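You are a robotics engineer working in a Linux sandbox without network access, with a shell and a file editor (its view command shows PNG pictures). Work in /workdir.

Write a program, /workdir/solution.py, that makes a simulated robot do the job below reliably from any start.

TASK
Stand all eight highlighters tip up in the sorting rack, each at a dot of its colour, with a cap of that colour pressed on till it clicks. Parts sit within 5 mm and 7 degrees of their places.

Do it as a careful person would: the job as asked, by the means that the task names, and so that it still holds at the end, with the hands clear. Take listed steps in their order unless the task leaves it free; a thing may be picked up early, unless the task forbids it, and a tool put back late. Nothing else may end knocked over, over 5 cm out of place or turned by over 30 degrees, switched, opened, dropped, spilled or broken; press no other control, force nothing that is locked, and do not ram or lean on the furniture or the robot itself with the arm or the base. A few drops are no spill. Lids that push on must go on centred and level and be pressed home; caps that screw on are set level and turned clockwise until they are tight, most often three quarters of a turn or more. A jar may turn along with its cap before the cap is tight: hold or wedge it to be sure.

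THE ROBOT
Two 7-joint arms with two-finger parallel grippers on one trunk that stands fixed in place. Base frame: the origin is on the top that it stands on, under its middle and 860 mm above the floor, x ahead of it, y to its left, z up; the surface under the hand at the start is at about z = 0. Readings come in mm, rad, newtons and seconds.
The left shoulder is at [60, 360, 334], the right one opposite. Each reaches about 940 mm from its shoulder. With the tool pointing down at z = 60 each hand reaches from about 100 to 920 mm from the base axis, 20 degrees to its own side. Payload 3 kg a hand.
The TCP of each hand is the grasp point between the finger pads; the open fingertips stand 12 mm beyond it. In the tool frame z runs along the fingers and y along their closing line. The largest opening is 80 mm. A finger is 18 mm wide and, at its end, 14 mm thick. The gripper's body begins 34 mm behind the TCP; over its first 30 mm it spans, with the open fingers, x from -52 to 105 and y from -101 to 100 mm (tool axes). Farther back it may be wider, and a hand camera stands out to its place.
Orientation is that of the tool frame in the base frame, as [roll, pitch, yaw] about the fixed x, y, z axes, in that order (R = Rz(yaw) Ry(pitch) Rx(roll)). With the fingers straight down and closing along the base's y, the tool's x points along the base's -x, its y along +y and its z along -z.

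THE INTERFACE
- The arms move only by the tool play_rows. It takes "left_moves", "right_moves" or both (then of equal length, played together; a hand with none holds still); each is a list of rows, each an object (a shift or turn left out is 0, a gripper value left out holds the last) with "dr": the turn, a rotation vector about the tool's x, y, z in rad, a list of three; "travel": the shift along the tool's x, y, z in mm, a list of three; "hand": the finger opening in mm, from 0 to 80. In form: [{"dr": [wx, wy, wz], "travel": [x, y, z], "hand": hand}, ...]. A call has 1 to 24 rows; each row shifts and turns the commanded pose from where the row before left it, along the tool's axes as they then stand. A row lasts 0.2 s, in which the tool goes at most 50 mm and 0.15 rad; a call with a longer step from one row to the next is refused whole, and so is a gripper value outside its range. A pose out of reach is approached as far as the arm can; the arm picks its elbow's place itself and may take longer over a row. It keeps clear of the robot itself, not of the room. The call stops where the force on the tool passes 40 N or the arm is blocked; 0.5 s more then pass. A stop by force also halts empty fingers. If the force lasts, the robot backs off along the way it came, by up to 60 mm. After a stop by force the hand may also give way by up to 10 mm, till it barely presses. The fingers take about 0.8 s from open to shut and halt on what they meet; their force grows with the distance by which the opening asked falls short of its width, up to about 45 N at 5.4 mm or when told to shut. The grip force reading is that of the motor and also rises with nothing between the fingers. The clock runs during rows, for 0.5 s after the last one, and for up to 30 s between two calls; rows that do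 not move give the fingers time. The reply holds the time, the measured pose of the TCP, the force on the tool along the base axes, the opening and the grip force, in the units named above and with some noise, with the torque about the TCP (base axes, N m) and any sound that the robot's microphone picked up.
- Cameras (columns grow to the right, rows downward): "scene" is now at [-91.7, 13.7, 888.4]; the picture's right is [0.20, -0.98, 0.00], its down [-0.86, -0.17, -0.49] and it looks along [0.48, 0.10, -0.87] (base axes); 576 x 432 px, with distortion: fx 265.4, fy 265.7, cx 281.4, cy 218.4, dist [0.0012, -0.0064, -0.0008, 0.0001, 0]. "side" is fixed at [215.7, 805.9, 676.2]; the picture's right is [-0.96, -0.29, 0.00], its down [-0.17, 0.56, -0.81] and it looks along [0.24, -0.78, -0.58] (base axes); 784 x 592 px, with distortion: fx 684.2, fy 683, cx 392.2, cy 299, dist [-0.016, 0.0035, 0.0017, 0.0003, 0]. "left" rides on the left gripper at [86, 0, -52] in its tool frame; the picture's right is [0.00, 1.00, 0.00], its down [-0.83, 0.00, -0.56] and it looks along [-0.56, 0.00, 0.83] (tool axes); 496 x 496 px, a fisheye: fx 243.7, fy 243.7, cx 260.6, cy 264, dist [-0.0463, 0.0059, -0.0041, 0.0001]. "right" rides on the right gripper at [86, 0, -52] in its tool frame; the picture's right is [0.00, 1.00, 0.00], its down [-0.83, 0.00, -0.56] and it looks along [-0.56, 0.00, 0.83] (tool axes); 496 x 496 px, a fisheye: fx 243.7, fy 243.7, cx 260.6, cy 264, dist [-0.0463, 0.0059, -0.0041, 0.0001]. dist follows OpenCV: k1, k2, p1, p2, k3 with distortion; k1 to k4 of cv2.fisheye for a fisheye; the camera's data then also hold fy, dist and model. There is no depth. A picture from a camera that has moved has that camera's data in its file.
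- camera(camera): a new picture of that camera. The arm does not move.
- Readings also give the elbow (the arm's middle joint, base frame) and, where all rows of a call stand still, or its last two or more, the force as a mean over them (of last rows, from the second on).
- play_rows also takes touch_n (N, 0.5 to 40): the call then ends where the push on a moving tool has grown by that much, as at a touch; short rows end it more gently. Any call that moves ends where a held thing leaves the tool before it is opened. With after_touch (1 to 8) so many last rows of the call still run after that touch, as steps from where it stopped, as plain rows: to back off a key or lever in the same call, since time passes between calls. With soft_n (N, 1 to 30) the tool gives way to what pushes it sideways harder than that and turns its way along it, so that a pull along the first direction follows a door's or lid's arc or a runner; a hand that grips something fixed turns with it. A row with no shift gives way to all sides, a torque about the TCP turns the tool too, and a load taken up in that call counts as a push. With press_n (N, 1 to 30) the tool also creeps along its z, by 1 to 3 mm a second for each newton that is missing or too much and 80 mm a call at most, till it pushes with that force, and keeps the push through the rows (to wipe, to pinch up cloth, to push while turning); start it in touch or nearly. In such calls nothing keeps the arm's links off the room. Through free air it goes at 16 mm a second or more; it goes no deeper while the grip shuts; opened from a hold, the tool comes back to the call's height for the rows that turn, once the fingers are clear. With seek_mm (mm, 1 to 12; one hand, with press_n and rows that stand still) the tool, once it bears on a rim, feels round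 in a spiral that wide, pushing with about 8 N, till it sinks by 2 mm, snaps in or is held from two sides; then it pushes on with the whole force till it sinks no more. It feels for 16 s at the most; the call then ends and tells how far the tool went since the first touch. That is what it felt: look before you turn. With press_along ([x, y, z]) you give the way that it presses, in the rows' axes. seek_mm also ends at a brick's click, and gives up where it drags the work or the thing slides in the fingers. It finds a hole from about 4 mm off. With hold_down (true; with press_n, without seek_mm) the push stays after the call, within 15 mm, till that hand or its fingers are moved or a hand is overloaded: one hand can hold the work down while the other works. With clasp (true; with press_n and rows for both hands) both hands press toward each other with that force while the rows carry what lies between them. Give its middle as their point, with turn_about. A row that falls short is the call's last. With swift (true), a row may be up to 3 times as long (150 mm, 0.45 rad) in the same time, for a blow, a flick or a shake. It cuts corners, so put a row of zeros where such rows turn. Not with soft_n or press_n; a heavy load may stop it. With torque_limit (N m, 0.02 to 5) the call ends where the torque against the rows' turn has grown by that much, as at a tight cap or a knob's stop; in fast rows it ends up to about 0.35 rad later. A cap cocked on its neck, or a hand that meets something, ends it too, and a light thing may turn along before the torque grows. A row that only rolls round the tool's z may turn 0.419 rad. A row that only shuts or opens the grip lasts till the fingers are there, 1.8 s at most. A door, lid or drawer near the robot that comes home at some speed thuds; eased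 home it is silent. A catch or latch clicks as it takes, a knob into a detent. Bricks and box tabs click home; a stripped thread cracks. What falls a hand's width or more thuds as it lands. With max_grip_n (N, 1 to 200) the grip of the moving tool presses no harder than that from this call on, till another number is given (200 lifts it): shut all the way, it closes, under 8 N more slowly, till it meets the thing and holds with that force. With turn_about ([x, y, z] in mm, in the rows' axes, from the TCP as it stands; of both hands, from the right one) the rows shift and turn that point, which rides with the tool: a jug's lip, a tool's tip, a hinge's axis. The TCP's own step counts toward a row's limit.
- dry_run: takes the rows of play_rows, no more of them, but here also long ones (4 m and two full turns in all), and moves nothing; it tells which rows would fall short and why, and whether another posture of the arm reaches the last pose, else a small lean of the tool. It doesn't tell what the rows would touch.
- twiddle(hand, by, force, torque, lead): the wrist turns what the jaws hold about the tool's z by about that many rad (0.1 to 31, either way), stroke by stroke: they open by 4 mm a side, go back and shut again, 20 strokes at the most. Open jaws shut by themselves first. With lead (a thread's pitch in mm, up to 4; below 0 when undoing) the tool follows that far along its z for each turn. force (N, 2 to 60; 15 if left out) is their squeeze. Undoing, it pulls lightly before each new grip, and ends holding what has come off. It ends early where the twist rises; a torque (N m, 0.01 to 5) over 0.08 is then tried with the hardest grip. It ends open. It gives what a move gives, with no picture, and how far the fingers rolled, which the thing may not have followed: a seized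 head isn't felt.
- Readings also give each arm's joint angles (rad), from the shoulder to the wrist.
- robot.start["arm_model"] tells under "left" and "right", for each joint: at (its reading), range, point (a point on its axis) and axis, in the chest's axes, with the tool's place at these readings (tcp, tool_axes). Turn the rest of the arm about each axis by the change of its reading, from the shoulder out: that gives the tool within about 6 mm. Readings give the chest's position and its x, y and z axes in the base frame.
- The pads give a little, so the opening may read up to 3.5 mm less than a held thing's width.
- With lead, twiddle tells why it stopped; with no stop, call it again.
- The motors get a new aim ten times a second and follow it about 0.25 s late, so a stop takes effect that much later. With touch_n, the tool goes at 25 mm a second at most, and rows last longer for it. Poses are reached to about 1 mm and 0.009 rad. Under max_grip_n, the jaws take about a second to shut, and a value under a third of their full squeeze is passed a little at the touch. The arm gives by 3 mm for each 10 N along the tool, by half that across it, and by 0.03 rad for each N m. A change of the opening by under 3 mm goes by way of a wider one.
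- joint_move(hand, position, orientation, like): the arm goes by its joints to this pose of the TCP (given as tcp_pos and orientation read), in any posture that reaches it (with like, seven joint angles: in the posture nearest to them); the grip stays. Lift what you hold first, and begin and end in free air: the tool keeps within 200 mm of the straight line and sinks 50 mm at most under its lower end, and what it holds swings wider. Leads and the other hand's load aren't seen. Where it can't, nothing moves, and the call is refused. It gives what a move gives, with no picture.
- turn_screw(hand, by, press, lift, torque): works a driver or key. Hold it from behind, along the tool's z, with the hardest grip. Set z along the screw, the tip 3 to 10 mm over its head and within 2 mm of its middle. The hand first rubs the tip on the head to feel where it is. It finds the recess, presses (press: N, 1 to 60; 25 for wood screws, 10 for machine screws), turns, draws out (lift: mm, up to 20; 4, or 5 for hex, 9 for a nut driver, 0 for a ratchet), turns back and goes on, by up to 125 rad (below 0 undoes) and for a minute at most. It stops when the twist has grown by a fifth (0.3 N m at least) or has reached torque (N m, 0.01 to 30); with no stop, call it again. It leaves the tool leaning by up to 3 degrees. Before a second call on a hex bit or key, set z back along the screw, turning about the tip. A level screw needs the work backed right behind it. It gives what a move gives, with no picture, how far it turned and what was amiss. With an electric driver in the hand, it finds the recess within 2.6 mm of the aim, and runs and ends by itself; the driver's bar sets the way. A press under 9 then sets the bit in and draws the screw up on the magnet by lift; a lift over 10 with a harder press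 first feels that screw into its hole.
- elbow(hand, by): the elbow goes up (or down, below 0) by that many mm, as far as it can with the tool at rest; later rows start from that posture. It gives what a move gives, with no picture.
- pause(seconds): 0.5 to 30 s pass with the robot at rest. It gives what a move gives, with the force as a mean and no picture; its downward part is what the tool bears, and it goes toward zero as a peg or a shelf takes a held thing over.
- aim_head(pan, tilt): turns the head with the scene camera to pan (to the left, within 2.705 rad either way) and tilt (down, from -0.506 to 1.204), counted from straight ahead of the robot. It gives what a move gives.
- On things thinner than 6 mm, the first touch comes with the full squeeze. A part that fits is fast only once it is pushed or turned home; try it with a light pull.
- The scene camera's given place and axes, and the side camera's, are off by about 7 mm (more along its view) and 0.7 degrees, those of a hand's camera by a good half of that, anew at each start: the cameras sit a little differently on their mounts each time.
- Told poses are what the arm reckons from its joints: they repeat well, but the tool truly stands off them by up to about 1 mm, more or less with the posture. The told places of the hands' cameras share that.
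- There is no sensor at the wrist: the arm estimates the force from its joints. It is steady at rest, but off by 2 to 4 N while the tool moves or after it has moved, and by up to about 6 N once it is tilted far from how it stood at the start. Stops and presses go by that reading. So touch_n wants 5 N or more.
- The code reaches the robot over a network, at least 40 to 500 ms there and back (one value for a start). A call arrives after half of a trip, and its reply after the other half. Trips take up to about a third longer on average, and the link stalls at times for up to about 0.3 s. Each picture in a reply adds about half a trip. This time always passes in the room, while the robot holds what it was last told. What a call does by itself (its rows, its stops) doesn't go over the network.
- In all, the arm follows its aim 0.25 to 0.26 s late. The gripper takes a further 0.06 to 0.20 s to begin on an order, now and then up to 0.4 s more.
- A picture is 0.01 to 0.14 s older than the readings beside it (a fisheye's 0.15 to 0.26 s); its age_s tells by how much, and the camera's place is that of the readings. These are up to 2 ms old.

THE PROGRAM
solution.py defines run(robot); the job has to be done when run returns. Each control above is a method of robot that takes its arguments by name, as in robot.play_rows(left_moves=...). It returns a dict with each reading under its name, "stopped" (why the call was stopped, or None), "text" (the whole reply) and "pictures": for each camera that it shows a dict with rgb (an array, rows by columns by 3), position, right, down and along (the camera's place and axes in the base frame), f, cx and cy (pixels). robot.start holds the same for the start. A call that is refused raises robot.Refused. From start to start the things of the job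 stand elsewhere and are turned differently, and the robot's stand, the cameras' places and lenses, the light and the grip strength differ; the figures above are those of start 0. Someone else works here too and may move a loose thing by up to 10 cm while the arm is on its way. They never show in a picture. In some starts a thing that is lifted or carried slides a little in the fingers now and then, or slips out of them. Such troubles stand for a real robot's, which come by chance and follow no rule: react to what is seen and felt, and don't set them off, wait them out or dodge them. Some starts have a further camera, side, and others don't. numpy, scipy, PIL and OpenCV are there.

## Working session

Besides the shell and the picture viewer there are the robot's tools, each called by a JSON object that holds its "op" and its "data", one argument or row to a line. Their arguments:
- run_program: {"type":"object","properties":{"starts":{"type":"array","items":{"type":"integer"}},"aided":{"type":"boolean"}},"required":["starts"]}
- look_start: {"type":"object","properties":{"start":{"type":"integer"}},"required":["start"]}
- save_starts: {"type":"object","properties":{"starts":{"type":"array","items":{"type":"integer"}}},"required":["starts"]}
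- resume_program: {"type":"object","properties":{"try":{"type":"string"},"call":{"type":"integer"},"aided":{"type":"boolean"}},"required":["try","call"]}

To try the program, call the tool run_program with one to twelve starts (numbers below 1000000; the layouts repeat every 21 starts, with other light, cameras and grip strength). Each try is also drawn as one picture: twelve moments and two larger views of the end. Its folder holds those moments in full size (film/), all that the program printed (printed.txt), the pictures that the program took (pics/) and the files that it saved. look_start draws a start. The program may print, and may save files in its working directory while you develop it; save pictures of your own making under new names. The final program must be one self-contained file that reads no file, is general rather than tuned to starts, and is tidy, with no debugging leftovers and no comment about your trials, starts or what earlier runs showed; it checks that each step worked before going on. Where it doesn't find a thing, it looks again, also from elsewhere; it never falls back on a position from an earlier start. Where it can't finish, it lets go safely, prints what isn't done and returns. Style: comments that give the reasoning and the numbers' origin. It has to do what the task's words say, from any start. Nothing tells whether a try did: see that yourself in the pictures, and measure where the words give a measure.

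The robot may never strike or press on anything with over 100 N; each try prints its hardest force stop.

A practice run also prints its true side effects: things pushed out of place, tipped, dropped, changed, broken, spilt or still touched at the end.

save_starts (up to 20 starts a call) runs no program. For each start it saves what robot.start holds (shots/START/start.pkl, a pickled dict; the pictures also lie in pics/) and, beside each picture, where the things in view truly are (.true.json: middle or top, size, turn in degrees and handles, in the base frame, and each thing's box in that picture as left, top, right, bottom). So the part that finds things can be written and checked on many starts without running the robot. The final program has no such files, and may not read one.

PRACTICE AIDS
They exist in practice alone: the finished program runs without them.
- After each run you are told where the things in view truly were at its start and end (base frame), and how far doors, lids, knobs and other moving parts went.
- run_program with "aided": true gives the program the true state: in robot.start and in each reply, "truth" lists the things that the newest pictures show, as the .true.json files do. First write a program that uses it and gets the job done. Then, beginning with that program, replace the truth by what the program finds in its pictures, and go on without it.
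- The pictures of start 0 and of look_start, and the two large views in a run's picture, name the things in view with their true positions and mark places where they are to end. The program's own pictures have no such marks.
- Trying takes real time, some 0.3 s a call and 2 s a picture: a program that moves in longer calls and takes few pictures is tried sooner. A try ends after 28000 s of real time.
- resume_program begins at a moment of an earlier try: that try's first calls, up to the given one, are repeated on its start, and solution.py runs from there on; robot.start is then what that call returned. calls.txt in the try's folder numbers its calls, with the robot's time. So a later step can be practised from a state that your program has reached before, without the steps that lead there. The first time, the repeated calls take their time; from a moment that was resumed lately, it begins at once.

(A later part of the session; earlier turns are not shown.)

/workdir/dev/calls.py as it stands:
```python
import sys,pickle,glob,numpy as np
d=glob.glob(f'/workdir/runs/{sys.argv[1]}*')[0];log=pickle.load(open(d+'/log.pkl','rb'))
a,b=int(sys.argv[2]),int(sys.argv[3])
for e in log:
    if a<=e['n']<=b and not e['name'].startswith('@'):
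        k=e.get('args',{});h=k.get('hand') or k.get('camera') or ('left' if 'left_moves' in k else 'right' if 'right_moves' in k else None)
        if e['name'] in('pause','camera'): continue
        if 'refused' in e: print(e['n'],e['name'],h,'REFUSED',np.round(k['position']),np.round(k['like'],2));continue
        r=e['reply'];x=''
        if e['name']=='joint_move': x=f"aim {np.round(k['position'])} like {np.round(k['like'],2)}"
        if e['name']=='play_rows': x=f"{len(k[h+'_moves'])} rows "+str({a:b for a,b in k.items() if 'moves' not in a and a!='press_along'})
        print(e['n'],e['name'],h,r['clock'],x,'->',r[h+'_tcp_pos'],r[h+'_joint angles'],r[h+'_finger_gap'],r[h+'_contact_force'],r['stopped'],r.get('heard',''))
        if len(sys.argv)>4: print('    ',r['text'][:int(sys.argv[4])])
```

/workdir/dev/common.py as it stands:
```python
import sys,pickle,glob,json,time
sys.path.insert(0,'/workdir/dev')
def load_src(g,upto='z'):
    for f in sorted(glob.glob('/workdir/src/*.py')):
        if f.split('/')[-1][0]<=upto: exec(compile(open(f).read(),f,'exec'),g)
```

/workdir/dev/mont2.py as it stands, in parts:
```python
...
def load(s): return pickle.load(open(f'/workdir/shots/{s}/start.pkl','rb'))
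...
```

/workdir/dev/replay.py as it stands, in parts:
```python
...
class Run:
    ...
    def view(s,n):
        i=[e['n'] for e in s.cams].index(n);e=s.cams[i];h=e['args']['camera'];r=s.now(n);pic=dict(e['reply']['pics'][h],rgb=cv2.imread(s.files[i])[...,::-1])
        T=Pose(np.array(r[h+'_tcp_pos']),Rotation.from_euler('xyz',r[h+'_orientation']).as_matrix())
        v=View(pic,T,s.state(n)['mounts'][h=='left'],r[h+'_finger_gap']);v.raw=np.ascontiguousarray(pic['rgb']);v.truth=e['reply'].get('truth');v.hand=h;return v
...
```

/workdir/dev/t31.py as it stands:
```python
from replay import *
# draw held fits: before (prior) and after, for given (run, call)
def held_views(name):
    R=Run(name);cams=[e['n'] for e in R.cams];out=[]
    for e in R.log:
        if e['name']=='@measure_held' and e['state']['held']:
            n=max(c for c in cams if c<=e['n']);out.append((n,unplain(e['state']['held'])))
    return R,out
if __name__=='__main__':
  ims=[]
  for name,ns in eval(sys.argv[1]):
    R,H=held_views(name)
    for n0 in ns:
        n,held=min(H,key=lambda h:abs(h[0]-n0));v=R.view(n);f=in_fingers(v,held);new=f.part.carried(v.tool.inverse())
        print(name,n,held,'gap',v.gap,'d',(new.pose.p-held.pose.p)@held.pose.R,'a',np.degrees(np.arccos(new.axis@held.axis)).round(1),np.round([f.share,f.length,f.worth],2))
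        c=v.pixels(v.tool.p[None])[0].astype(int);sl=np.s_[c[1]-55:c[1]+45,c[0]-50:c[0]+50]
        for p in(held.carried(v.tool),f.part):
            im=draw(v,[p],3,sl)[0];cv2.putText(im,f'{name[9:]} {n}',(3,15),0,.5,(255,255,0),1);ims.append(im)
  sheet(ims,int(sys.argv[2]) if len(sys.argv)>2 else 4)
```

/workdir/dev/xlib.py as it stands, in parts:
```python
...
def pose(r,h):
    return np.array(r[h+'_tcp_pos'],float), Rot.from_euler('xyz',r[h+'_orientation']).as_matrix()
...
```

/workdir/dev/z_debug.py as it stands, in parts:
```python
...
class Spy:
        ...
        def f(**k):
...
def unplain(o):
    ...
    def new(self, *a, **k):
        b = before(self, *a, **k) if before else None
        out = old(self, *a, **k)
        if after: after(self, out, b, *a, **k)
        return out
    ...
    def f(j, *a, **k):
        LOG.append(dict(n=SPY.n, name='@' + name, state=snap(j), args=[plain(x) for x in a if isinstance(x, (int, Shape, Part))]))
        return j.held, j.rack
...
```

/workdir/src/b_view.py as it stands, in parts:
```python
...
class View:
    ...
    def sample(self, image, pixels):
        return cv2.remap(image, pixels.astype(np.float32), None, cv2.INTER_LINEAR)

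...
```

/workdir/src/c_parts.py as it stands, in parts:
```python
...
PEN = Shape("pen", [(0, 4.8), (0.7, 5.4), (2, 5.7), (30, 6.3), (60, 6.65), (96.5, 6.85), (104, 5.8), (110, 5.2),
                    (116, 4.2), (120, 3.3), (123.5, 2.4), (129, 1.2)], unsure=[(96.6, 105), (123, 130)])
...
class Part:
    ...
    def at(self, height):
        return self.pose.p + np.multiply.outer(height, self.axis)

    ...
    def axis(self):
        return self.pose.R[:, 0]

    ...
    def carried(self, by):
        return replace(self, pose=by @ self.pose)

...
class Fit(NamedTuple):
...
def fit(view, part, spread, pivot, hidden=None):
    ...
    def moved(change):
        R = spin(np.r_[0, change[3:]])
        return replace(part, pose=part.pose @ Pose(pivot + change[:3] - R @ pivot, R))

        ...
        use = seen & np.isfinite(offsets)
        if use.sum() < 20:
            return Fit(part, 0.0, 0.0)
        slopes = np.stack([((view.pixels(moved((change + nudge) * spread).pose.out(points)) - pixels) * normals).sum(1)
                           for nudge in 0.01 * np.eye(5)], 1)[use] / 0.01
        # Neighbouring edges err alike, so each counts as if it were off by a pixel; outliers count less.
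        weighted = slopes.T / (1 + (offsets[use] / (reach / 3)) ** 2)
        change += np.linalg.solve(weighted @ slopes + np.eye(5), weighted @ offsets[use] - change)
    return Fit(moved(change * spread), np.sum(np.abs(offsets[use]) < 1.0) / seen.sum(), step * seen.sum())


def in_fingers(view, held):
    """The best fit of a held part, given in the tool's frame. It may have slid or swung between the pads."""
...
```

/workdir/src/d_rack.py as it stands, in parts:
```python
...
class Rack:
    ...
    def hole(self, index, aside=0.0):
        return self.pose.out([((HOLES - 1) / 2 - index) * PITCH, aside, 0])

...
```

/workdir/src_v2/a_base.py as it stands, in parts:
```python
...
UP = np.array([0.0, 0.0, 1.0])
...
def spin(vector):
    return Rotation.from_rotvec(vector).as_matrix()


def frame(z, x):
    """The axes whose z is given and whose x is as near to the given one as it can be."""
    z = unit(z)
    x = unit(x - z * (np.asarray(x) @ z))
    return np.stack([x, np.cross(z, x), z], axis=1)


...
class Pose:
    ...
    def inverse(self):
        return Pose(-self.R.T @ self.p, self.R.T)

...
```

View /workdir/view/a.png

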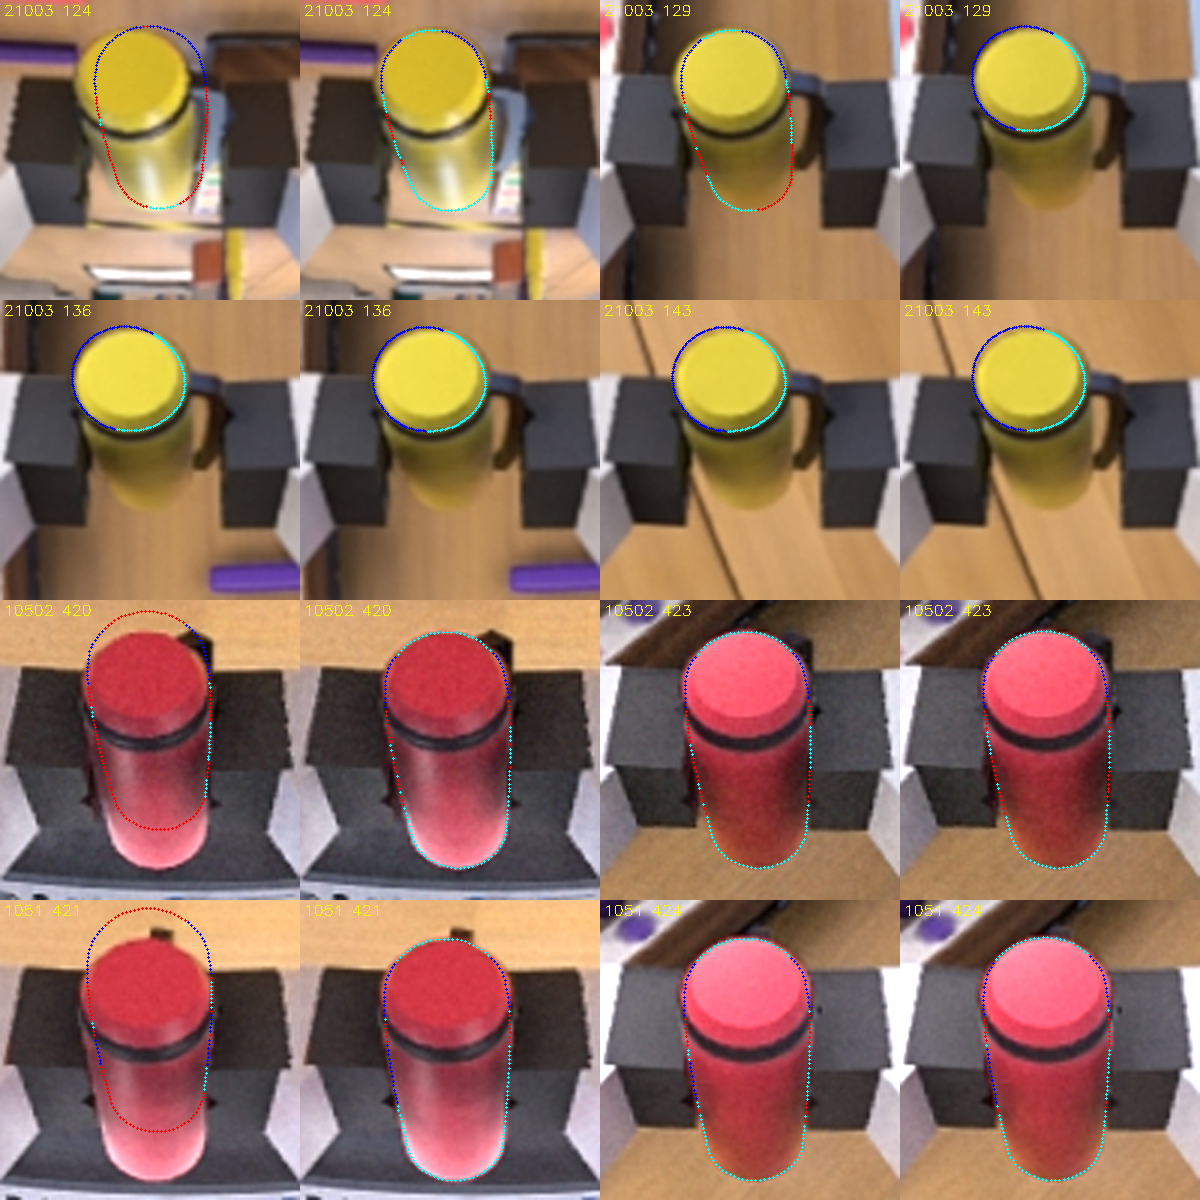

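```bash
cd /workdir && python - <<'EOF'
import pickle
log=pickle.load(open('runs/017_start27/log.pkl','rb'))
print([e for e in log if 'reply' in e and e['reply'].get('truth')][70]['reply']['truth'][:2])
EOF
cat > dev/t32.py <<'EOF'
from replay import *
rows=[]
for name in sys.argv[1:]:
    R=Run(name);L=R.log
    for i,e in enumerate(L):
        if e['name']=='@sight_hole' and e['state']['held'] and e['state']['held'][1][1]=='pen':
            st={k:unplain(x) for k,x in e['state'].items() if k in('rack','held')};h=e['args'][0];arm=e['state']['arm']
            nxt=[x for x in L[i:i+12] if x['name']=='play_rows' and 'reply' in x]
            k=[j for j,x in enumerate(nxt) if 'touch_n' in x['args']]
            if not k: continue
            k=k[0]
            def tool(r): return Pose(np.array(r[arm+'_tcp_pos']),Rotation.from_euler('xyz',r[arm+'_orientation']).as_matrix())
            r0,r1=nxt[k-1]['reply'],nxt[k]['reply'];T0,T1=tool(r0),tool(r1);hole=st['rack'].hole(h)
            F=frame(UP,T0.R[:,2]*[1,1,0])  # x ahead, y left
            p0=st['held'].carried(T0);p1=st['held'].carried(T1)
            s=f"{name[4:]:11s} h{h} {arm[0]} entry foot {((p0.pose.p-hole)@F)[:2]} end foot {((p1.pose.p-hole*[1,1,0])@F)}"
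            row=[*((p0.pose.p-hole)@F)[:2],*((p1.pose.p-hole)@F)[:2]]
            if r0.get('truth'):
                t=min(r0['truth'][:8],key=lambda t:np.linalg.norm(np.array(t['centre'])-p0.middle));d=(np.array(t['centre'])-p0.middle)@F
                last=[x for x in L if 'reply' in x and x['reply'].get('truth')][-1]['reply']['truth']
                later=[x for x in L[i:i+25] if 'reply' in x and x['reply'].get('truth')][-1]['reply']['truth']
                u=min(later[:8],key=lambda t:np.linalg.norm((np.array(t['centre'])-hole)[:2]));dh=((np.array(u['centre'])-hole)@F)[:2]
                s+=f" true-est mid {d} tilt {t['tilt']} est {np.degrees(np.arccos(p0.axis[2])):.1f} hole {dh}";row+=[*d,*dh]
            if p1.pose.p[2]>30:
                r2=nxt[k+1]['reply'];p2=st['held'].carried(tool(r2));s+=f" RIM -> {((p2.at(36)-hole*[1,1,0])@F)} foot {((p2.at(0)-hole*[1,1,0])@F)} dT {np.array(r1[arm+'_ft_torque'])@F-np.array(r0[arm+'_ft_torque'])@F}"
            if len(row)>4 or 'RIM' in s: print(s)
            rows.append(row)
for n in {len(r) for r in rows}:
    a=np.array([r for r in rows if len(r)==n]);print(len(a),'mean',a.mean(0),'sd',a.std(0))
EOF
python dev/t32.py 017_start27 017_start32 017_start43 017_start73 015_start13;  python dev/t32.py $(ls runs | grep -E '^01[89]')
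```

```text
[{'name': 'highlighter', 'centre': [430.0, -219.0, 72.0], 'size': [14.0, 14.0, 129.0], 'yaw': -91.0, 'tilt': 0, 'foot_top_z': [8.0, 137.0]}, {'name': 'highlighter', 'centre': [233.0, 166.0, 7.0], 'size': [14.0, 14.0, 129.0], 'yaw': 3.0, 'tilt': 90, 'foot_top_z': [-2.0, 15.0]}]
start27     h0 r entry foot [-0.01  0.37] end foot [-0.63 -0.13  8.72] true-est mid [-0.48 -0.2   1.6 ] tilt 1 est 0.1 hole [-0.36 -0.73]
start27     h1 r entry foot [0.72 0.18] end foot [-0.1  -0.69  8.07] true-est mid [ 0.3   0.12 -0.46] tilt 1 est 0.1 hole [ 0.05 -0.62]
start27     h2 r entry foot [0.51 0.63] end foot [-0.   -0.89  8.81] true-est mid [-1.02 -0.27  0.71] tilt 1 est 0.2 hole [-0.52 -0.91]
start27     h3 r entry foot [ 0.17 -0.49] end foot [0.07 0.41 8.66] true-est mid [-0.42 -0.64  1.34] tilt 1 est 0.1 hole [-0.32 -1.27]
start27     h4 l entry foot [0.29 0.05] end foot [0.1  0.19 7.69] true-est mid [-0.51 -0.1   0.1 ] tilt 1 est 0.4 hole [ 0.91 -0.64]
start27     h5 r entry foot [1.38 0.95] end foot [-1.58 -0.29 41.65] true-est mid [0.8  0.46 0.75] tilt 2 est 0.4 hole [-0.27  0.44] RIM -> [-1.17  0.14 43.4 ] foot [-1.14  0.39  7.4 ] dT [0.06 0.14 0.27]
start27     h6 r entry foot [ 0.69 -1.18] end foot [-0.07  0.41 13.21] true-est mid [-0.29 -0.29  0.37] tilt 1 est 0.5 hole [ 0.76 -0.25]
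start27     h7 l entry foot [ 0.72 -0.46] end foot [-0.31 -0.33  8.69] true-est mid [ 0.44 -0.8  -0.47] tilt 0 est 0.3 hole [ 0.29 -0.92]
start32     h0 r entry foot [-0.35  0.76] end foot [0.85 0.17 8.44] true-est mid [-0.3  -0.21  2.96] tilt 1 est 0.3 hole [1.49 0.96]
start32     h1 l entry foot [0.63 0.13] end foot [-0.1  -0.96  8.9 ] true-est mid [-0.01 -0.68  0.44] tilt 0 est 0.3 hole [-0.55 -1.87]
start32     h2 l entry foot [-0.28  0.85] end foot [ 0.67  0.17 12.68] true-est mid [-0.32  0.02  0.82] tilt 1 est 0.2 hole [ 1.32 -0.56]
start32     h3 r entry foot [ 0.31 -0.37] end foot [ 0.97 -0.53 58.13] true-est mid [ -9.07  -0.15 -15.83] tilt 167 est 0.1 hole [36.33  0.97] RIM -> [-9.17  0.78 62.43] foot [-10.77   0.84  26.47] dT [ 0.06  0.26 -0.04]
start32     h3 r entry foot [0.25 0.97] end foot [ 1.11  0.46 59.02] true-est mid [ -7.31   1.37 -16.51] tilt 166 est 0.3 hole [35.57  0.92] RIM -> [ 1.53  0.96 87.08] foot [ 0.85  0.99 51.09] dT [-0.23 -0.28 -0.12]
start32     h3 l entry foot [0.3  0.71] end foot [ 0.75 -0.89 41.44] true-est mid [-0.35 -0.89  0.27] tilt 1 est 0.4 hole [-1.01 -1.72] RIM -> [-2.63  0.5  41.42] foot [-2.25  0.06  5.42] dT [ 0.14 -0.04  0.13]
start32     h4 r entry foot [ 0.18 -0.52] end foot [-0.14  0.45 13.62] true-est mid [-0.9   0.2   1.53] tilt 2 est 0.3 hole [0.99 0.89]
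start32     h5 l entry foot [-0.44  0.77] end foot [ 0.82 -0.38  8.23] true-est mid [-0.5  -0.12  1.15] tilt 1 est 0.4 hole [ 1.29 -1.3 ]
start32     h6 l entry foot [ 0.33 -1.25] end foot [ 0.21  1.5  40.67] true-est mid [-0.45 -0.24  1.17] tilt 1 est 0.3 hole [ 1.64 -0.58] RIM -> [ 0.57 -1.88 42.65] foot [ 0.79 -1.09  6.66] dT [-0.11 -0.27  0.09]
start32     h7 r entry foot [-0.38  0.46] end foot [ 0.15 -0.31 40.75] true-est mid [0.7  0.24 1.37] tilt 1 est 0.0 hole [ 0.29 -0.75] RIM -> [ 1.41 -1.7  41.05] foot [ 1.13 -1.32  5.05] dT [-0.03  0.08  0.06]
start43     h0 r entry foot [-0.44  0.25] end foot [ 0.48 -0.25  8.25] true-est mid [-0.79 -0.32  1.42] tilt 1 est 0.3 hole [ 0.99 -0.27]
start43     h1 l entry foot [ 0.84 -1.02] end foot [ 0.34 -0.32  7.76] true-est mid [-1.01 -0.57  0.94] tilt 1 est 0.1 hole [ 0.78 -0.48]
start43     h2 l entry foot [0.24 0.27] end foot [ 0.16 -0.74  8.12] true-est mid [-0.39 -0.5   0.39] tilt 1 est 0.1 hole [-0.21 -0.31]
start43     h3 l entry foot [-0.25 -0.01] end foot [ 0.03  0.71 43.56] true-est mid [ 0.64  0.06 -0.19] tilt 1 est 0.4 hole [0.85 0.1 ] RIM -> [-0.23  0.76 44.28] foot [-0.09  0.46  8.28] dT [0.02 0.06 0.06]
start43     h4 r entry foot [-0.4 -0.3] end foot [0.14 0.07 8.6 ] true-est mid [ 0.19  0.15 -0.2 ] tilt 0 est 0.1 hole [ 0.79 -0.4 ]
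start73     h0 r entry foot [0.04 0.24] end foot [-0.15  0.14  8.23] true-est mid [-0.68  0.09  1.66] tilt 1 est 0.0 hole [ 0.39 -0.68]
start73     h1 r entry foot [-0.35  0.5 ] end foot [-0.56 -0.04  9.36] true-est mid [-0.34 -0.24  1.35] tilt 1 est 0.3 hole [ 0.65 -0.78]
start73     h2 r entry foot [0.05 0.83] end foot [-0.01 -0.61 12.87] true-est mid [-0.62 -0.53  1.  ] tilt 1 est 0.2 hole [ 0.56 -0.83]
start73     h3 r entry foot [0.68 0.02] end foot [-0.74  0.43  7.78] true-est mid [-0.89 -0.46  1.55] tilt 1 est 0.2 hole [-0.31 -0.68]
start73     h4 l entry foot [-1.29 -0.68] end foot [0.72 0.26 8.08] true-est mid [-0.42 -0.07  2.2 ] tilt 1 est 0.3 hole [0.66 0.22]
start73     h5 r entry foot [1.2  0.43] end foot [-0.81 -0.42  8.21] true-est mid [-1.38 -1.19  2.03] tilt 1 est 0.3 hole [-0.55 -1.8 ]
start73     h6 r entry foot [0.33 0.05] end foot [-0.71 -0.28  8.26] true-est mid [-0.24 -0.1   0.04] tilt 1 est 0.3 hole [-0.07 -1.5 ]
start73     h7 l entry foot [-0.34  0.17] end foot [ 0.06 -0.38  7.88] true-est mid [-0.1   0.06  1.02] tilt 1 est 0.1 hole [0.44 0.28]
start13     h0 r entry foot [ 0.56 -0.69] end foot [0.15 0.09 8.56] true-est mid [-0.8  -0.04  1.74] tilt 1 est 0.2 hole [-0.35  0.42]
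start13     h1 r entry foot [0.29 0.11] end foot [-0.1  -0.92  8.21] true-est mid [-0.13 -0.81  1.11] tilt 0 est 0.1 hole [ 0.26 -0.74]
start13     h2 l entry foot [1.06 0.49] end foot [-0.37  0.64 42.89] true-est mid [-0.09 -0.77 -0.33] tilt 1 est 0.3 hole [-2.26 -3.52] RIM -> [ 1.45 -3.44 42.84] foot [ 1.58 -3.2   6.84] dT [0.14 0.01 0.36]
start13     h3 r entry foot [0.3  0.37] end foot [-0.22 -0.26  7.81] true-est mid [-0.74 -0.61  2.51] tilt 1 est 0.3 hole [-0.71 -1.36]
start13     h4 l entry foot [ 0.55 -0.7 ] end foot [-0.07  0.76  8.68] true-est mid [-0.94  0.02 -0.25] tilt 1 est 0.3 hole [ 0.28 -0.5 ]
start13     h5 r entry foot [0.53 0.1 ] end foot [-0.17 -1.04  8.25] true-est mid [-1.31 -0.01  2.27] tilt 1 est 0.1 hole [-0.74 -2.06]
start13     h6 r entry foot [-0.84  0.3 ] end foot [ 0.46 -0.59  8.85] true-est mid [-0.99 -0.53  0.8 ] tilt 1 est 0.1 hole [ 0.49 -0.8 ]
start13     h7 l entry foot [ 0.41 -0.29] end foot [-0.04 -0.18  8.33] true-est mid [-0.82 -0.91  1.28] tilt 1 est 0.0 hole [ 0.49 -0.89]
39 mean [ 0.21  0.08  0.03 -0.12 -0.81 -0.24  0.09  2.06 -0.63] sd [0.54 0.58 0.53 0.55 1.8  0.45 3.87 7.92 0.9 ]
start1051   h4 r entry foot [-0.16 -0.09] end foot [ 0.45 -0.19 41.57] RIM -> [ 1.66 -0.92 42.41] foot [ 1.6  -0.47  6.41] dT [-0.02  0.16 -0.11]
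start1051   h5 r entry foot [ 0.45 -0.22] end foot [-0.37 -0.11 43.65] RIM -> [-0.82  0.26 44.24] foot [-0.33  0.25  8.25] dT [-0.02  0.19  0.12]
start2111   h5 r entry foot [0.3  0.26] end foot [ 0.09  0.5  40.36] RIM -> [ 0.04 -0.05 41.67] foot [ 0.17 -0.2   5.67] dT [-0.06 -0.14  0.05]
start4217   h2 l entry foot [-0.44 -0.38] end foot [ 1.05  0.43 41.79] RIM -> [ 0.12 -2.13 41.83] foot [ 0.32 -1.6   5.83] dT [-0.03 -0.34 -0.04]
start4217   h7 r entry foot [-0.68  0.06] end foot [-0.08 -0.78 41.1 ] RIM -> [ 2.19 -3.13 41.67] foot [ 2.57 -2.97  5.68] dT [ 0.16  0.26 -0.15]
start10502  h5 r entry foot [0.32 0.08] end foot [-0.22  0.49 40.95] RIM -> [ 4.04 -0.87 40.72] foot [ 4.33 -0.42  4.73] dT [ 0.01  0.11 -0.03]
start21003  h2 l entry foot [-0.33  0.29] end foot [ 0.88  0.52 41.32] RIM -> [ 1.14 -2.86 40.57] foot [ 1.45 -2.38  4.58] dT [0.17 0.04 0.06]
start42007  h0 l entry foot [-0.4  0.6] end foot [ 0.58  0.18 39.4 ] RIM -> [ 2.55 -6.4  41.37] foot [ 3.05 -5.77  5.38] dT [0.02 0.18 0.25]
start42007  h2 l entry foot [-0.14 -1.06] end foot [ 0.61  0.62 42.06] RIM -> [ 0.57 -0.15 43.97] foot [0.85 0.06 7.97] dT [-0.01  0.04  0.33]
start52508  h0 l entry foot [0.46 0.13] end foot [ 1.26  1.38 41.59] RIM -> [ 0.56 -3.28 40.23] foot [ 0.78 -2.71  4.23] dT [0.23 0.12 0.19]
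start63009  h5 r entry foot [0.18 0.39] end foot [-1.22  0.01 40.36] RIM -> [ 4.36 -3.5  41.21] foot [ 4.37 -3.2   5.21] dT [ 0.16 -0.01  0.16]
start73512  h1 l entry foot [-0.83  0.42] end foot [ 0.19 -0.66 41.38] RIM -> [ 1.9  -3.99 41.29] foot [ 2.14 -3.44  5.29] dT [0.15 0.42 0.12]
96 mean [ 0.1  -0.02  0.03  0.16] sd [0.53 0.51 0.57 0.47]
```

```bash
cd /workdir && cat > dev/t33.py <<'EOF'
from replay import *
A=[]
for name in sys.argv[1:]:
    R=Run(name);L=[e for e in R.log if 'reply' in e and e['name']!='camera']
    def err(prev,e):
        h='left' if 'left_moves' in e['args'] else 'right'
        tool=lambda r:Pose(np.array(r[h+'_tcp_pos']),Rotation.from_euler('xyz',r[h+'_orientation']).as_matrix())
        T=tool(prev['reply']);T0=T
        for r in e['args'][h+'_moves']: T=T@Pose(np.array(r.get('travel',[0,0,0.])),spin(r.get('dr',[0,0,0.])))
        M=tool(e['reply']);return M.p-T.p,Rotation.from_matrix(M.R@T.R.T).as_rotvec()*85,T.p-T0.p
    for i,e in enumerate(L):
        if e['name']=='play_rows' and 'touch_n' in e['args'] and not e['reply']['stopped'] and L[i-1]['name']=='play_rows':
            a,b=err(L[i-2],L[i-1]),err(L[i-1],e)
            if -28<b[2][2]<-22: A.append(np.r_[a[0],a[1],b[0],b[1]])
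A=np.array(A);print(len(A));print(A.mean(0));print(A.std(0))
EOF
python dev/t33.py $(ls runs | grep -E '^01[89]')
```

```text
226
[-0.04  0.11 -0.    0.01  0.02 -0.02 -0.02 -0.02  0.14  0.   -0.02 -0.01]
[0.47 0.45 0.42 0.23 0.24 0.26 0.44 0.43 0.5  0.27 0.26 0.28]
```

```bash
cd /workdir && python dev/t22.py $(ls runs | grep -E '^01[89]') | grep -v '^\[-2.86'; python dev/calls.py 019_start31504 345 362 | cut -c1-260
```

```text
018_start1051 161 l sh:67/126 [-1.29 -0.53  1.44  2.71  0.97  0.75 -2.24] [0.3  0.24 0.23 2.58 2.04 1.29 0.25]
018_start2111 342 l hpole:54/386 [-0.28  0.4   1.57  2.61 -0.48  0.74 -2.23] [0.15 0.33 0.08 2.34 1.77 1.26 0.44]
019_start21003 125 l q6:50/96 [-0.22 -0.15  0.54  2.8   0.82  0.5  -1.95] [0.64 0.23 0.13 2.42 2.16 0.96 0.39]
019_start31504 124 l  [ 0.42  0.3   0.88  2.32 -0.4   0.83 -3.18] [0.59 0.36 0.24 2.3  2.26 1.01 0.3 ]
019_start31504 351 l pole:67/67 sh:54/54 hpole:53/185 q6:47/47 [-0.71  0.81  1.85  2.72 -1.07  0.99  1.64] [-0.84 -0.46  1.82  2.73  1.02  0.47  0.06]
019_start31504 353 l pole:67/67 sh:54/54 q6:47/47 [-0.99  0.4   2.03  2.7  -0.25  0.91  1.04] [-0.84 -0.46  1.82  2.73  1.02  0.47  0.06]
019_start31504 354 l  [-0.99  0.4   2.03  2.7  -0.25  0.91  1.04] [-0.47 -0.14  0.83  2.32 -0.08  1.35  0.3 ]
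019_start31504 355 l  [-0.99  0.4   2.03  2.7  -0.25  0.91  1.04] [-0.43 -0.27  0.45  2.1  -0.09  1.51  0.01]
019_start31504 356 l  [-0.99  0.4   2.03  2.7  -0.25  0.91  1.04] [-0.55 -0.26  0.87  2.23 -0.01  1.5   0.2 ]
019_start31504 357 l  [-0.99  0.4   2.03  2.7  -0.25  0.91  1.04] [-0.32 -0.25  0.35  1.95 -0.12  1.66  0.01]
019_start42007 123 l  [-0.04  0.17  1.23  2.52 -0.32  0.75 -3.24] [0.53 0.28 0.22 2.43 2.2  1.09 0.3 ]
019_start63009 114 l hpole:62/233 [-0.38  0.23  1.57  2.6  -0.44  0.76 -3.21] [0.51 0.29 0.23 2.42 2.19 1.09 0.3 ]
019_start73512 124 l hpole:36/190 [-0.04  0.14  1.34  2.56 -0.27  0.73 -3.15] [0.44 0.32 0.46 2.4  2.34 1.   0.2 ]
019_start84013 148 l sh:60/112 q6:68/128 [-0.96 -0.43  1.39  2.73  1.03  0.68 -1.95] [0.57 0.23 0.04 2.67 2.13 1.28 0.2 ]
019_start84013 315 l sh:55/160 [-1.2  -0.55  1.38  2.74  1.05  0.83 -2.39] [-0.27  0.38  0.49  2.34  1.59  1.2   0.44]
pole [10. 11. 19. 20. 26. 27. 27. 28. 29. 31. 32. 32. 35. 35.]
foot [53. 53. 53. 54. 54. 54. 54. 54. 54. 55. 55. 57. 58. 58.]
oth [12. 16. 17. 18. 20. 21. 22. 25. 25. 25. 26. 26. 26. 26.]
own [122. 122. 127. 149. 151. 152. 152. 153. 155. 157. 157. 157. 158. 159.]
sh [48. 49. 52. 53. 54. 55. 55. 55. 60. 60. 62. 62. 62. 62.]
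hsh [ 97. 108. 114. 127. 138. 138. 139. 150. 150. 154. 154. 155. 155. 156.]
hfoot [46. 46. 46. 48. 51. 52. 52. 52. 53. 53. 53. 54. 56. 57.]
hpole [21. 24. 31. 31. 31. 36. 36. 36. 44. 45. 47. 48. 50. 51.]
hoth [13. 14. 22. 22. 23. 25. 27. 28. 31. 33. 34. 36. 38. 38.]
fore [42. 48. 49. 49. 49. 50. 51. 52. 52. 52. 54. 55. 56. 56.]
q6 [19. 20. 23. 23. 24. 24. 25. 25. 25. 25. 25. 26. 26. 26.]
345 play_rows left 566.0 9 rows {'touch_n': 7} -> [190.5, 5.1, 14.2] [-0.138, 0.862, 1.059, 2.595, -1.641, 0.75, 1.979] 23.1 [2.5, 0.2, 0.5] None 
346 play_rows left 567.1 2 rows {} -> [190.5, 5.2, 14.2] [-0.141, 0.862, 1.058, 2.599, -1.655, 0.744, 1.988] 12.2 [2.5, 0.1, 0.5] None 
347 play_rows left 568.8 6 rows {} -> [190.2, 4.4, 145.0] [-0.59, 0.742, 1.66, 2.723, -1.185, 0.869, 1.705] 12.2 [1.7, -1.4, -1.4] None 
350 play_rows left 571.8 4 rows {} -> [191.2, 4.9, 190.1] [-0.712, 0.81, 1.85, 2.719, -1.072, 0.993, 1.641] 12.2 [1.3, -0.1, 0.3] None 
351 joint_move left REFUSED [339. 102.  96.] [-0.84 -0.46  1.82  2.73  1.02  0.47  0.06]
352 joint_move left 574.9 aim [197.  43. 177.] like [-1.02  0.38  2.07  2.7  -0.22  0.91  1.02] -> [197.8, 42.7, 177.2] [-0.988, 0.405, 2.026, 2.7, -0.25, 0.911, 1.045] 12.2 [1.8, -0.9, 0.1] None 
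353 joint_move left REFUSED [339. 102.  96.] [-0.84 -0.46  1.82  2.73  1.02  0.47  0.06]
354 joint_move left REFUSED [444. 241. 265.] [-0.47 -0.14  0.83  2.32 -0.08  1.35  0.3 ]
355 joint_move left REFUSED [496. 367. 412.] [-0.43 -0.27  0.45  2.1  -0.09  1.51  0.01]
356 joint_move left REFUSED [444. 241. 325.] [-0.55 -0.26  0.87  2.23 -0.01  1.5   0.2 ]
357 joint_move left REFUSED [496. 367. 472.] [-0.32 -0.25  0.35  1.95 -0.12  1.66  0.01]
358 play_rows left 576.2 2 rows {} -> [197.2, 42.8, 189.6] [-1.018, 0.443, 2.065, 2.69, -0.271, 0.958, 1.072] 12.2 [2.2, -1.0, -1.7] None 
359 joint_move left 579.1 aim [346. 118.  96.] like [-0.91  0.53  1.36  2.73 -1.18  0.54  0.73] -> [345.6, 117.9, 96.1] [-0.894, 0.487, 1.354, 2.74, -1.141, 0.501, 0.714] 12.2 [1.3, -0.3, 1.2] None 
360 play_rows left 580.2 3 rows {} -> [345.6, 118.0, 41.5] [-0.574, 0.583, 0.986, 2.656, -1.417, 0.454, 0.908] 12.2 [2.3, 0.2, 1.8] None 
361 play_rows left 582.5 9 rows {'touch_n': 7} -> [345.6, 117.9, 15.5] [-0.503, 0.672, 0.894, 2.609, -1.55, 0.475, 0.997] 12.2 [2.5, -0.6, 0.1] None 
362 play_rows left 583.7 2 rows {} -> [345.6, 117.9, 15.5] [-0.503, 0.672, 0.894, 2.609, -1.55, 0.475, 0.997] 24.2 [2.3, -0.3, -0.1] None 
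```

```bash
cd /workdir && python - <<'EOF'
def sub(path, old, new):
    s=open(path).read()
    assert s.count(old)==1, (path, old, s.count(old))
    open(path,'w').write(s.replace(old,new))
sub('src/c_parts.py','''    return Fit(moved(change * spread), np.sum(np.abs(offsets[use]) < 1.0) / seen.sum(), step * seen.sum())
''','''    # A cap's ring and clip make edges too, but beyond them the colour goes on.
    goes_on = view.sample(view.masks[part.colour], (pixels + 6 * normals)[None])[0] > 0.5
    on_edge = np.abs(offsets[use & ~goes_on]) < 1.0
    return Fit(moved(change * spread), on_edge.sum() / seen.sum(), step * seen.sum())
''')
EOF
cat > dev/t34.py <<'EOF'
from t31 import *
import collections
S=collections.defaultdict(list)
for name in sys.argv[1:]:
    R,H=held_views(name)
    for n,held in H:
        v=R.view(n);f=in_fingers(v,held);new=f.part.carried(v.tool.inverse());d=(new.pose.p-held.pose.p)@held.pose.R;a=np.degrees(np.arccos(min(new.axis@held.axis,1)))
        S[str(held)].append([f.share,f.worth])
        if f.share<(.7 if held.shape is PEN else .5) or np.abs(d[1:]).max()>3.5 or a>5 or abs(d[0])>4: print(name,n,held,'gap',v.gap,'d',d,'a',a.round(1),np.round([f.share,f.length,f.worth],2),flush=True)
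for k,w in sorted(S.items()): print(k,len(w),np.min(w,0),np.median(w,0))
EOF
(python dev/t34.py $(ls runs | grep -E '^01[89]' | head -6) > /tmp/a.txt &  python dev/t34.py $(ls runs | grep -E '^01[89]' | tail -6) > /tmp/b.txt; wait); cat /tmp/a.txt /tmp/b.txt; python dev/t28.py $(ls runs | grep -E '^01[789]')
```

```text
018_start1051 303 green pen gap 12.1 d [ 1.64 -0.31  2.47] a 0.9 [  0.6  166.58  49.65]
018_start1051 421 red cap gap 14.3 d [-1.25  0.18  8.69] a 7.4 [  0.89 145.34  85.59]
018_start4217 163 red cap gap 19.3 d [1.02 1.89 0.21] a 5.9 [ 0.7  73.64 29.46]
018_start4217 190 green pen gap 12.2 d [ 4.5  -0.03 -1.21] a 1.0 [  0.94 190.05 121.28]
019_start10502 420 red cap gap 15.0 d [-0.08  0.01  7.1 ] a 5.9 [  0.77 165.39  78.38]
019_start21003 129 yellow cap gap 19.6 d [0.98 0.14 0.09] a 0.6 [  0.49 113.33  21.53]
green cap 24 [ 0.61 43.38] [ 0.72 63.93]
green pen 25 [ 0.6  49.65] [  0.88 105.28]
purple cap 24 [ 0.55 36.42] [ 0.74 63.31]
purple pen 27 [ 0.71 72.45] [  0.82 101.28]
red cap 29 [ 0.7  29.46] [ 0.82 78.67]
red pen 24 [ 0.81 83.15] [  0.88 110.17]
yellow cap 28 [ 0.49 18.43] [ 0.73 60.62]
yellow pen 24 [ 0.74 66.9 ] [  0.83 100.37]
019_start42007 167 red cap gap 19.2 d [ 0.21  0.33 -2.02] a 5.2 [ 0.76 86.79 39.88]
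019_start42007 390 red cap gap 15.2 d [ 0.17 -0.68  5.04] a 4.8 [  0.73 155.98  66.91]
019_start63009 74 purple cap gap 19.5 d [0.54 1.45 0.63] a 7.1 [  0.76 164.76  75.51]
019_start63009 77 purple cap gap 19.5 d [-1.3  -0.16 -1.28] a 6.7 [  0.63 135.81  44.45]
019_start84013 357 purple cap gap 18.8 d [-8.88  2.32 -0.93] a 0.6 [ 0.74 86.94 38.03]
019_start84013 434 red cap gap 18.4 d [4.28 1.19 7.85] a 38.2 [  0.95 127.24  83.28]
019_start84013 454 red cap gap 14.8 d [0.29 0.21 4.19] a 2.0 [  0.82 174.6   90.88]
green cap 24 [ 0.61 44.1 ] [ 0.72 63.27]
green pen 24 [ 0.73 79.86] [  0.88 107.67]
purple cap 25 [ 0.55 36.45] [ 0.73 63.61]
purple pen 24 [ 0.73 60.21] [ 0.82 96.41]
red cap 27 [ 0.73 39.88] [ 0.81 81.02]
red pen 26 [ 0.78 70.54] [  0.9  110.67]
yellow cap 25 [ 0.52 25.56] [ 0.72 64.23]
yellow pen 24 [ 0.76 81.45] [  0.85 103.12]
017_start27 473 inspect [2, 2, 2, 2, 2, 2, 2, 2]
017_start32 470 inspect [2, 2, 2, 2, 2, 2, 2, 2]
017_start32 473 inspect [2, 2, 2, 2, 2, 2, 2, 2]
017_start73 473 inspect [2, 2, 2, 2, 2, 2, 2, 2]
018_start1051 434 inspect [2, 2, 2, 2, 2, 2, 2, 2]
018_start2111 415 inspect [2, 2, 2, 2, 2, 2, 2, 2]
018_start3155 394 inspect [2, 2, 2, 2, 2, 2, 2, 2]
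018_start4217 419 inspect [2, 2, 2, 2, 2, 2, 2, 2]
019_start10502 433 inspect [2, 2, 2, 2, 2, 2, 2, 2]
019_start21003 437 inspect [2, 2, 2, 2, 2, 2, 2, 2]
019_start31504 413 inspect [2, 2, 2, 2, 2, 2, 2, 2]
019_start42007 403 inspect [2, 2, 2, 2, 2, 2, 2, 2]
019_start52508 387 inspect [2, 2, 2, 2, 2, 2, 2, 2]
019_start63009 381 inspect [2, 2, 2, 2, 2, 2, 2, 2]
019_start73512 406 inspect [2, 2, 2, 2, 2, 2, 2, 2]
019_start84013 466 inspect [2, 2, 2, 2, 2, 2, 2, 2]
0 505
0 127 min [  0.     0.    -5.38 -28.91   0.  ] max [ 0.4   0.37 11.27 12.16  0.  ] diff pen-capped [16.63 18.84 52.31 54.31]
1 253 min [  0.62   0.11  26.36 -25.44   0.  ] max [ 0.96  0.6  76.5  49.72  0.07] diff pen-capped [ 19.67  20.91 107.49 112.61]
2 125 min [ 0.35  0.6   5.43 40.43  0.75] max [ 0.68  0.96 39.17 97.45  1.  ] diff pen-capped [-103.51  -99.25  -55.7   -45.29]
```

```bash
cd /workdir && sed -i 's/c\[1\]-55:c\[1\]+45,c\[0\]-50:c\[0\]+50/max(c[1]-75,0):max(c[1]-75,0)+130,c[0]-40:c[0]+40/' dev/t31.py && python dev/t31.py "[('018_start1051',[300,303]),('018_start4217',[163,185,190]),('019_start63009',[74,77]),('019_start84013',[357,434])]" 6
```

```text
018_start1051 299 green pen gap 12.1 d [-0.88  0.74  0.35] a 0.8 [  0.93 153.54  96.51]
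018_start1051 303 green pen gap 12.1 d [ 1.64 -0.31  2.47] a 0.9 [  0.6  166.58  49.65]
018_start4217 163 red cap gap 19.3 d [1.02 1.89 0.21] a 5.9 [ 0.7  73.64 29.46]
018_start4217 186 green pen gap 12.4 d [-1.89  0.36  0.13] a 1.2 [  0.97 182.31 121.98]
018_start4217 190 green pen gap 12.2 d [ 4.5  -0.03 -1.21] a 1.0 [  0.94 190.05 121.28]
019_start63009 74 purple cap gap 19.5 d [0.54 1.45 0.63] a 7.1 [  0.76 164.76  75.51]
019_start63009 77 purple cap gap 19.5 d [-1.3  -0.16 -1.28] a 6.7 [  0.63 135.81  44.45]
019_start84013 357 purple cap gap 18.8 d [-8.88  2.32 -0.93] a 0.6 [ 0.74 86.94 38.03]
019_start84013 434 red cap gap 18.4 d [4.28 1.19 7.85] a 38.2 [  0.95 127.24  83.28]
```

View /workdir/view/a.png

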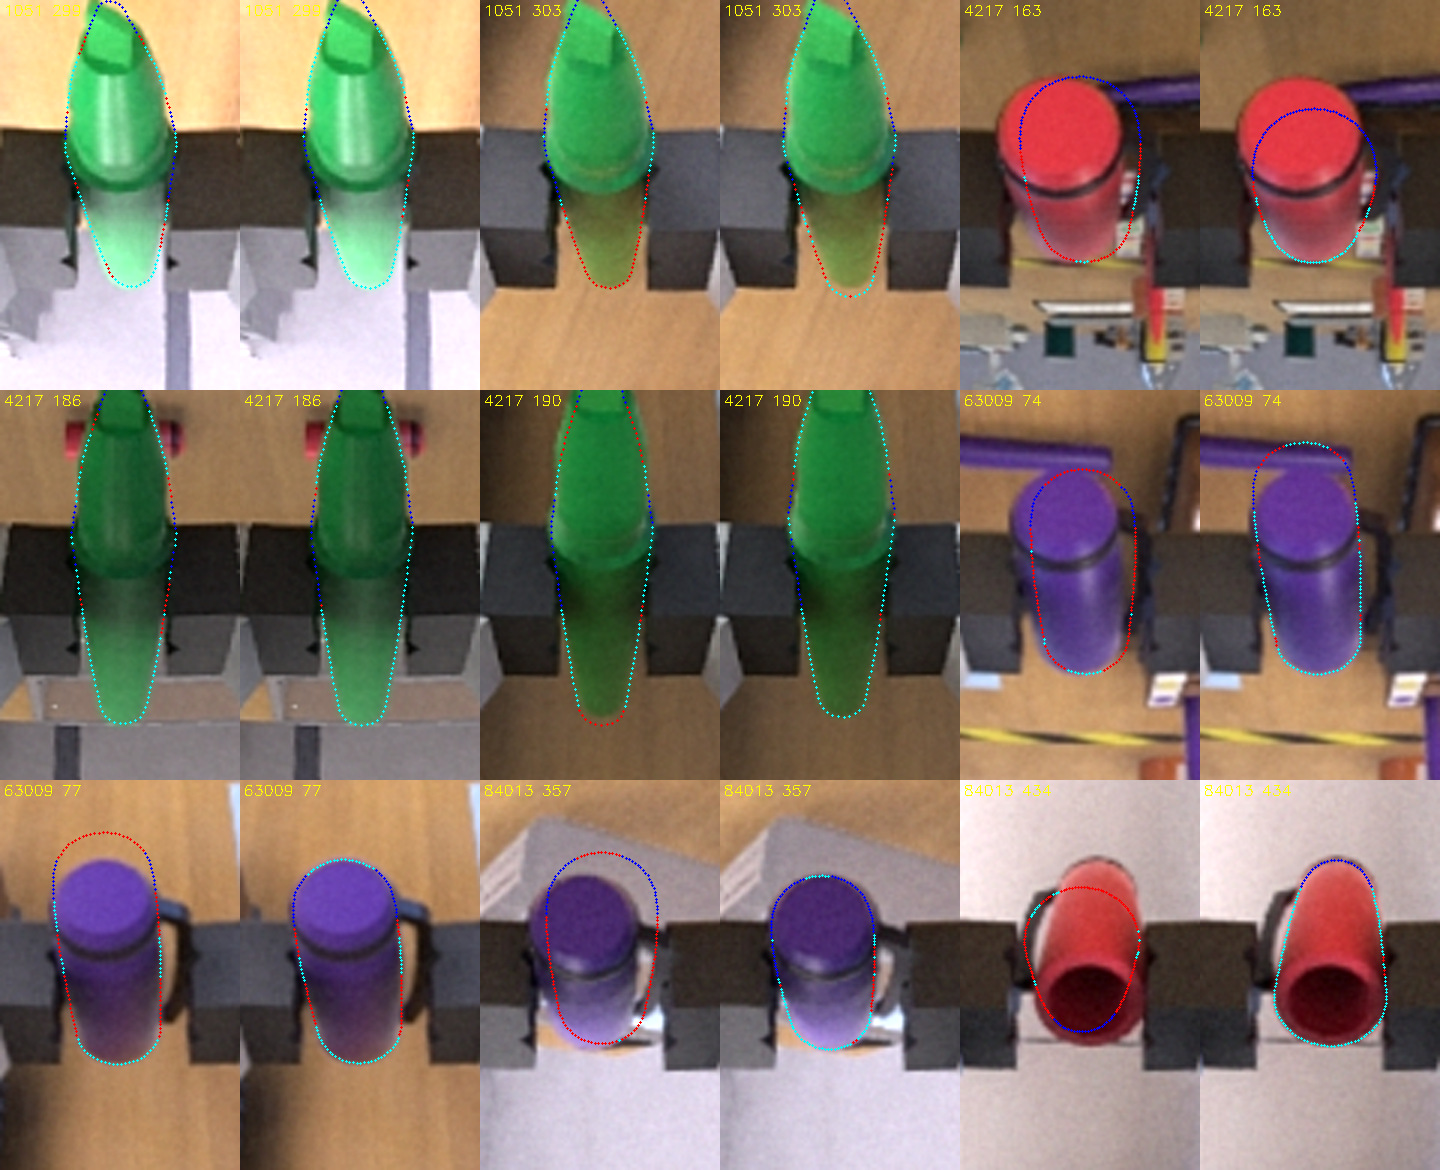

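```bash
cd /workdir && cat > dev/t35.py <<'EOF'
from t31 import *
# prior (from grip), first and second measurement of held pens; foot in the tool frame
rows=[]
for name in sys.argv[1:]:
    R=Run(name);L=R.log;seq=[]
    for i,e in enumerate(L):
        if e['name']=='@pick': seq=[]
        if e['name']=='@measure_held' and e['state']['held']: seq.append(unplain(e['state']['held']))
        if e['name']=='@sight_hole' and e['state']['held'] and e['state']['held'][1][1]=='pen' and len(seq)==2:
            seq.append(unplain(e['state']['held']))
            rim=any('seek_mm' in x.get('args',{}) for x in L[i:i+8] if x['name']=='play_rows')
            f=np.array([p.pose.p for p in seq]);g=np.array([p.at(85) for p in seq])
            rows.append([*(f[1]-f[0]),*(f[2]-f[0]),*(f[2]-f[1]),*(g[1]-g[0])[1:],*(g[2]-g[0])[1:],rim])
            if rim: print(name,e['n'],seq[0].colour,'first-prior',f[1]-f[0],'second-prior',f[2]-f[0])
a=np.array(rows)
for k in(0,1): b=a[a[:,-1]==k];print(len(b),'\nmean',b.mean(0),'\nsd  ',b.std(0))
EOF
python dev/t35.py $(ls runs | grep -E '^01[789]')
```

```text
017_start27 341 green first-prior [-1.1  -0.57 -0.2 ] second-prior [-1.3   0.06 -2.47]
017_start32 193 green first-prior [ 2.22  0.37 -1.43] second-prior [ 0.59 -0.58  0.64]
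017_start32 231 green first-prior [-2.15 -0.44 -0.22] second-prior [-0.82 -0.63 -0.5 ]
017_start32 359 purple first-prior [-1.39  0.37  0.01] second-prior [-0.79 -0.28 -0.42]
017_start32 421 red first-prior [-1.07  0.24 -0.3 ] second-prior [-0.51  0.09 -0.57]
017_start43 188 green first-prior [-1.99 -0.3   0.39] second-prior [-0.19  0.16 -2.89]
018_start1051 227 yellow first-prior [-0.33  0.02 -0.26] second-prior [ 0.04  0.19 -0.6 ]
018_start1051 303 green first-prior [-0.94 -0.74 -0.07] second-prior [-0.08 -0.42 -2.91]
018_start2111 278 green first-prior [-2.37 -0.14  0.67] second-prior [-2.78  0.08 -1.48]
018_start4217 145 red first-prior [ 0.3  -1.19 -0.7 ] second-prior [-0.12 -1.03 -0.96]
018_start4217 371 red first-prior [-1.56  0.01 -0.36] second-prior [-0.95 -0.34 -0.61]
019_start10502 301 green first-prior [-1.01 -0.86 -0.35] second-prior [-1.36 -0.73 -2.1 ]
019_start21003 195 red first-prior [-1.87 -0.42 -0.38] second-prior [-1.35 -0.67 -0.64]
019_start42007 64 purple first-prior [-1.61  0.22  0.93] second-prior [-1.5  -0.15  0.48]
019_start42007 147 red first-prior [-1.76 -0.24  0.5 ] second-prior [ 1.46  0.1  -2.08]
019_start52508 65 purple first-prior [-2.12  0.23 -0.42] second-prior [-1.43  0.2  -0.58]
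019_start63009 265 green first-prior [-1.64  0.54 -0.24] second-prior [-1.8   0.48 -1.9 ]
019_start73512 105 yellow first-prior [-2.12 -0.35  0.05] second-prior [-0.99 -0.71 -2.63]
108 
mean [-1.41 -0.03 -0.19 -1.1  -0.25 -0.23  0.31 -0.22 -0.04 -0.08  1.22 -0.18  1.19  0.  ] 
sd   [0.74 0.54 0.58 0.98 0.53 0.77 0.87 0.29 0.57 0.19 0.72 0.17 0.98 0.  ]
18 
mean [-1.25 -0.18 -0.13 -0.77 -0.23 -1.23  0.48 -0.05 -1.1  -0.04  1.22 -0.09  0.77  1.  ] 
sd   [1.07 0.46 0.52 0.94 0.41 1.07 1.01 0.39 1.33 0.18 0.67 0.17 0.75 0.  ]
```

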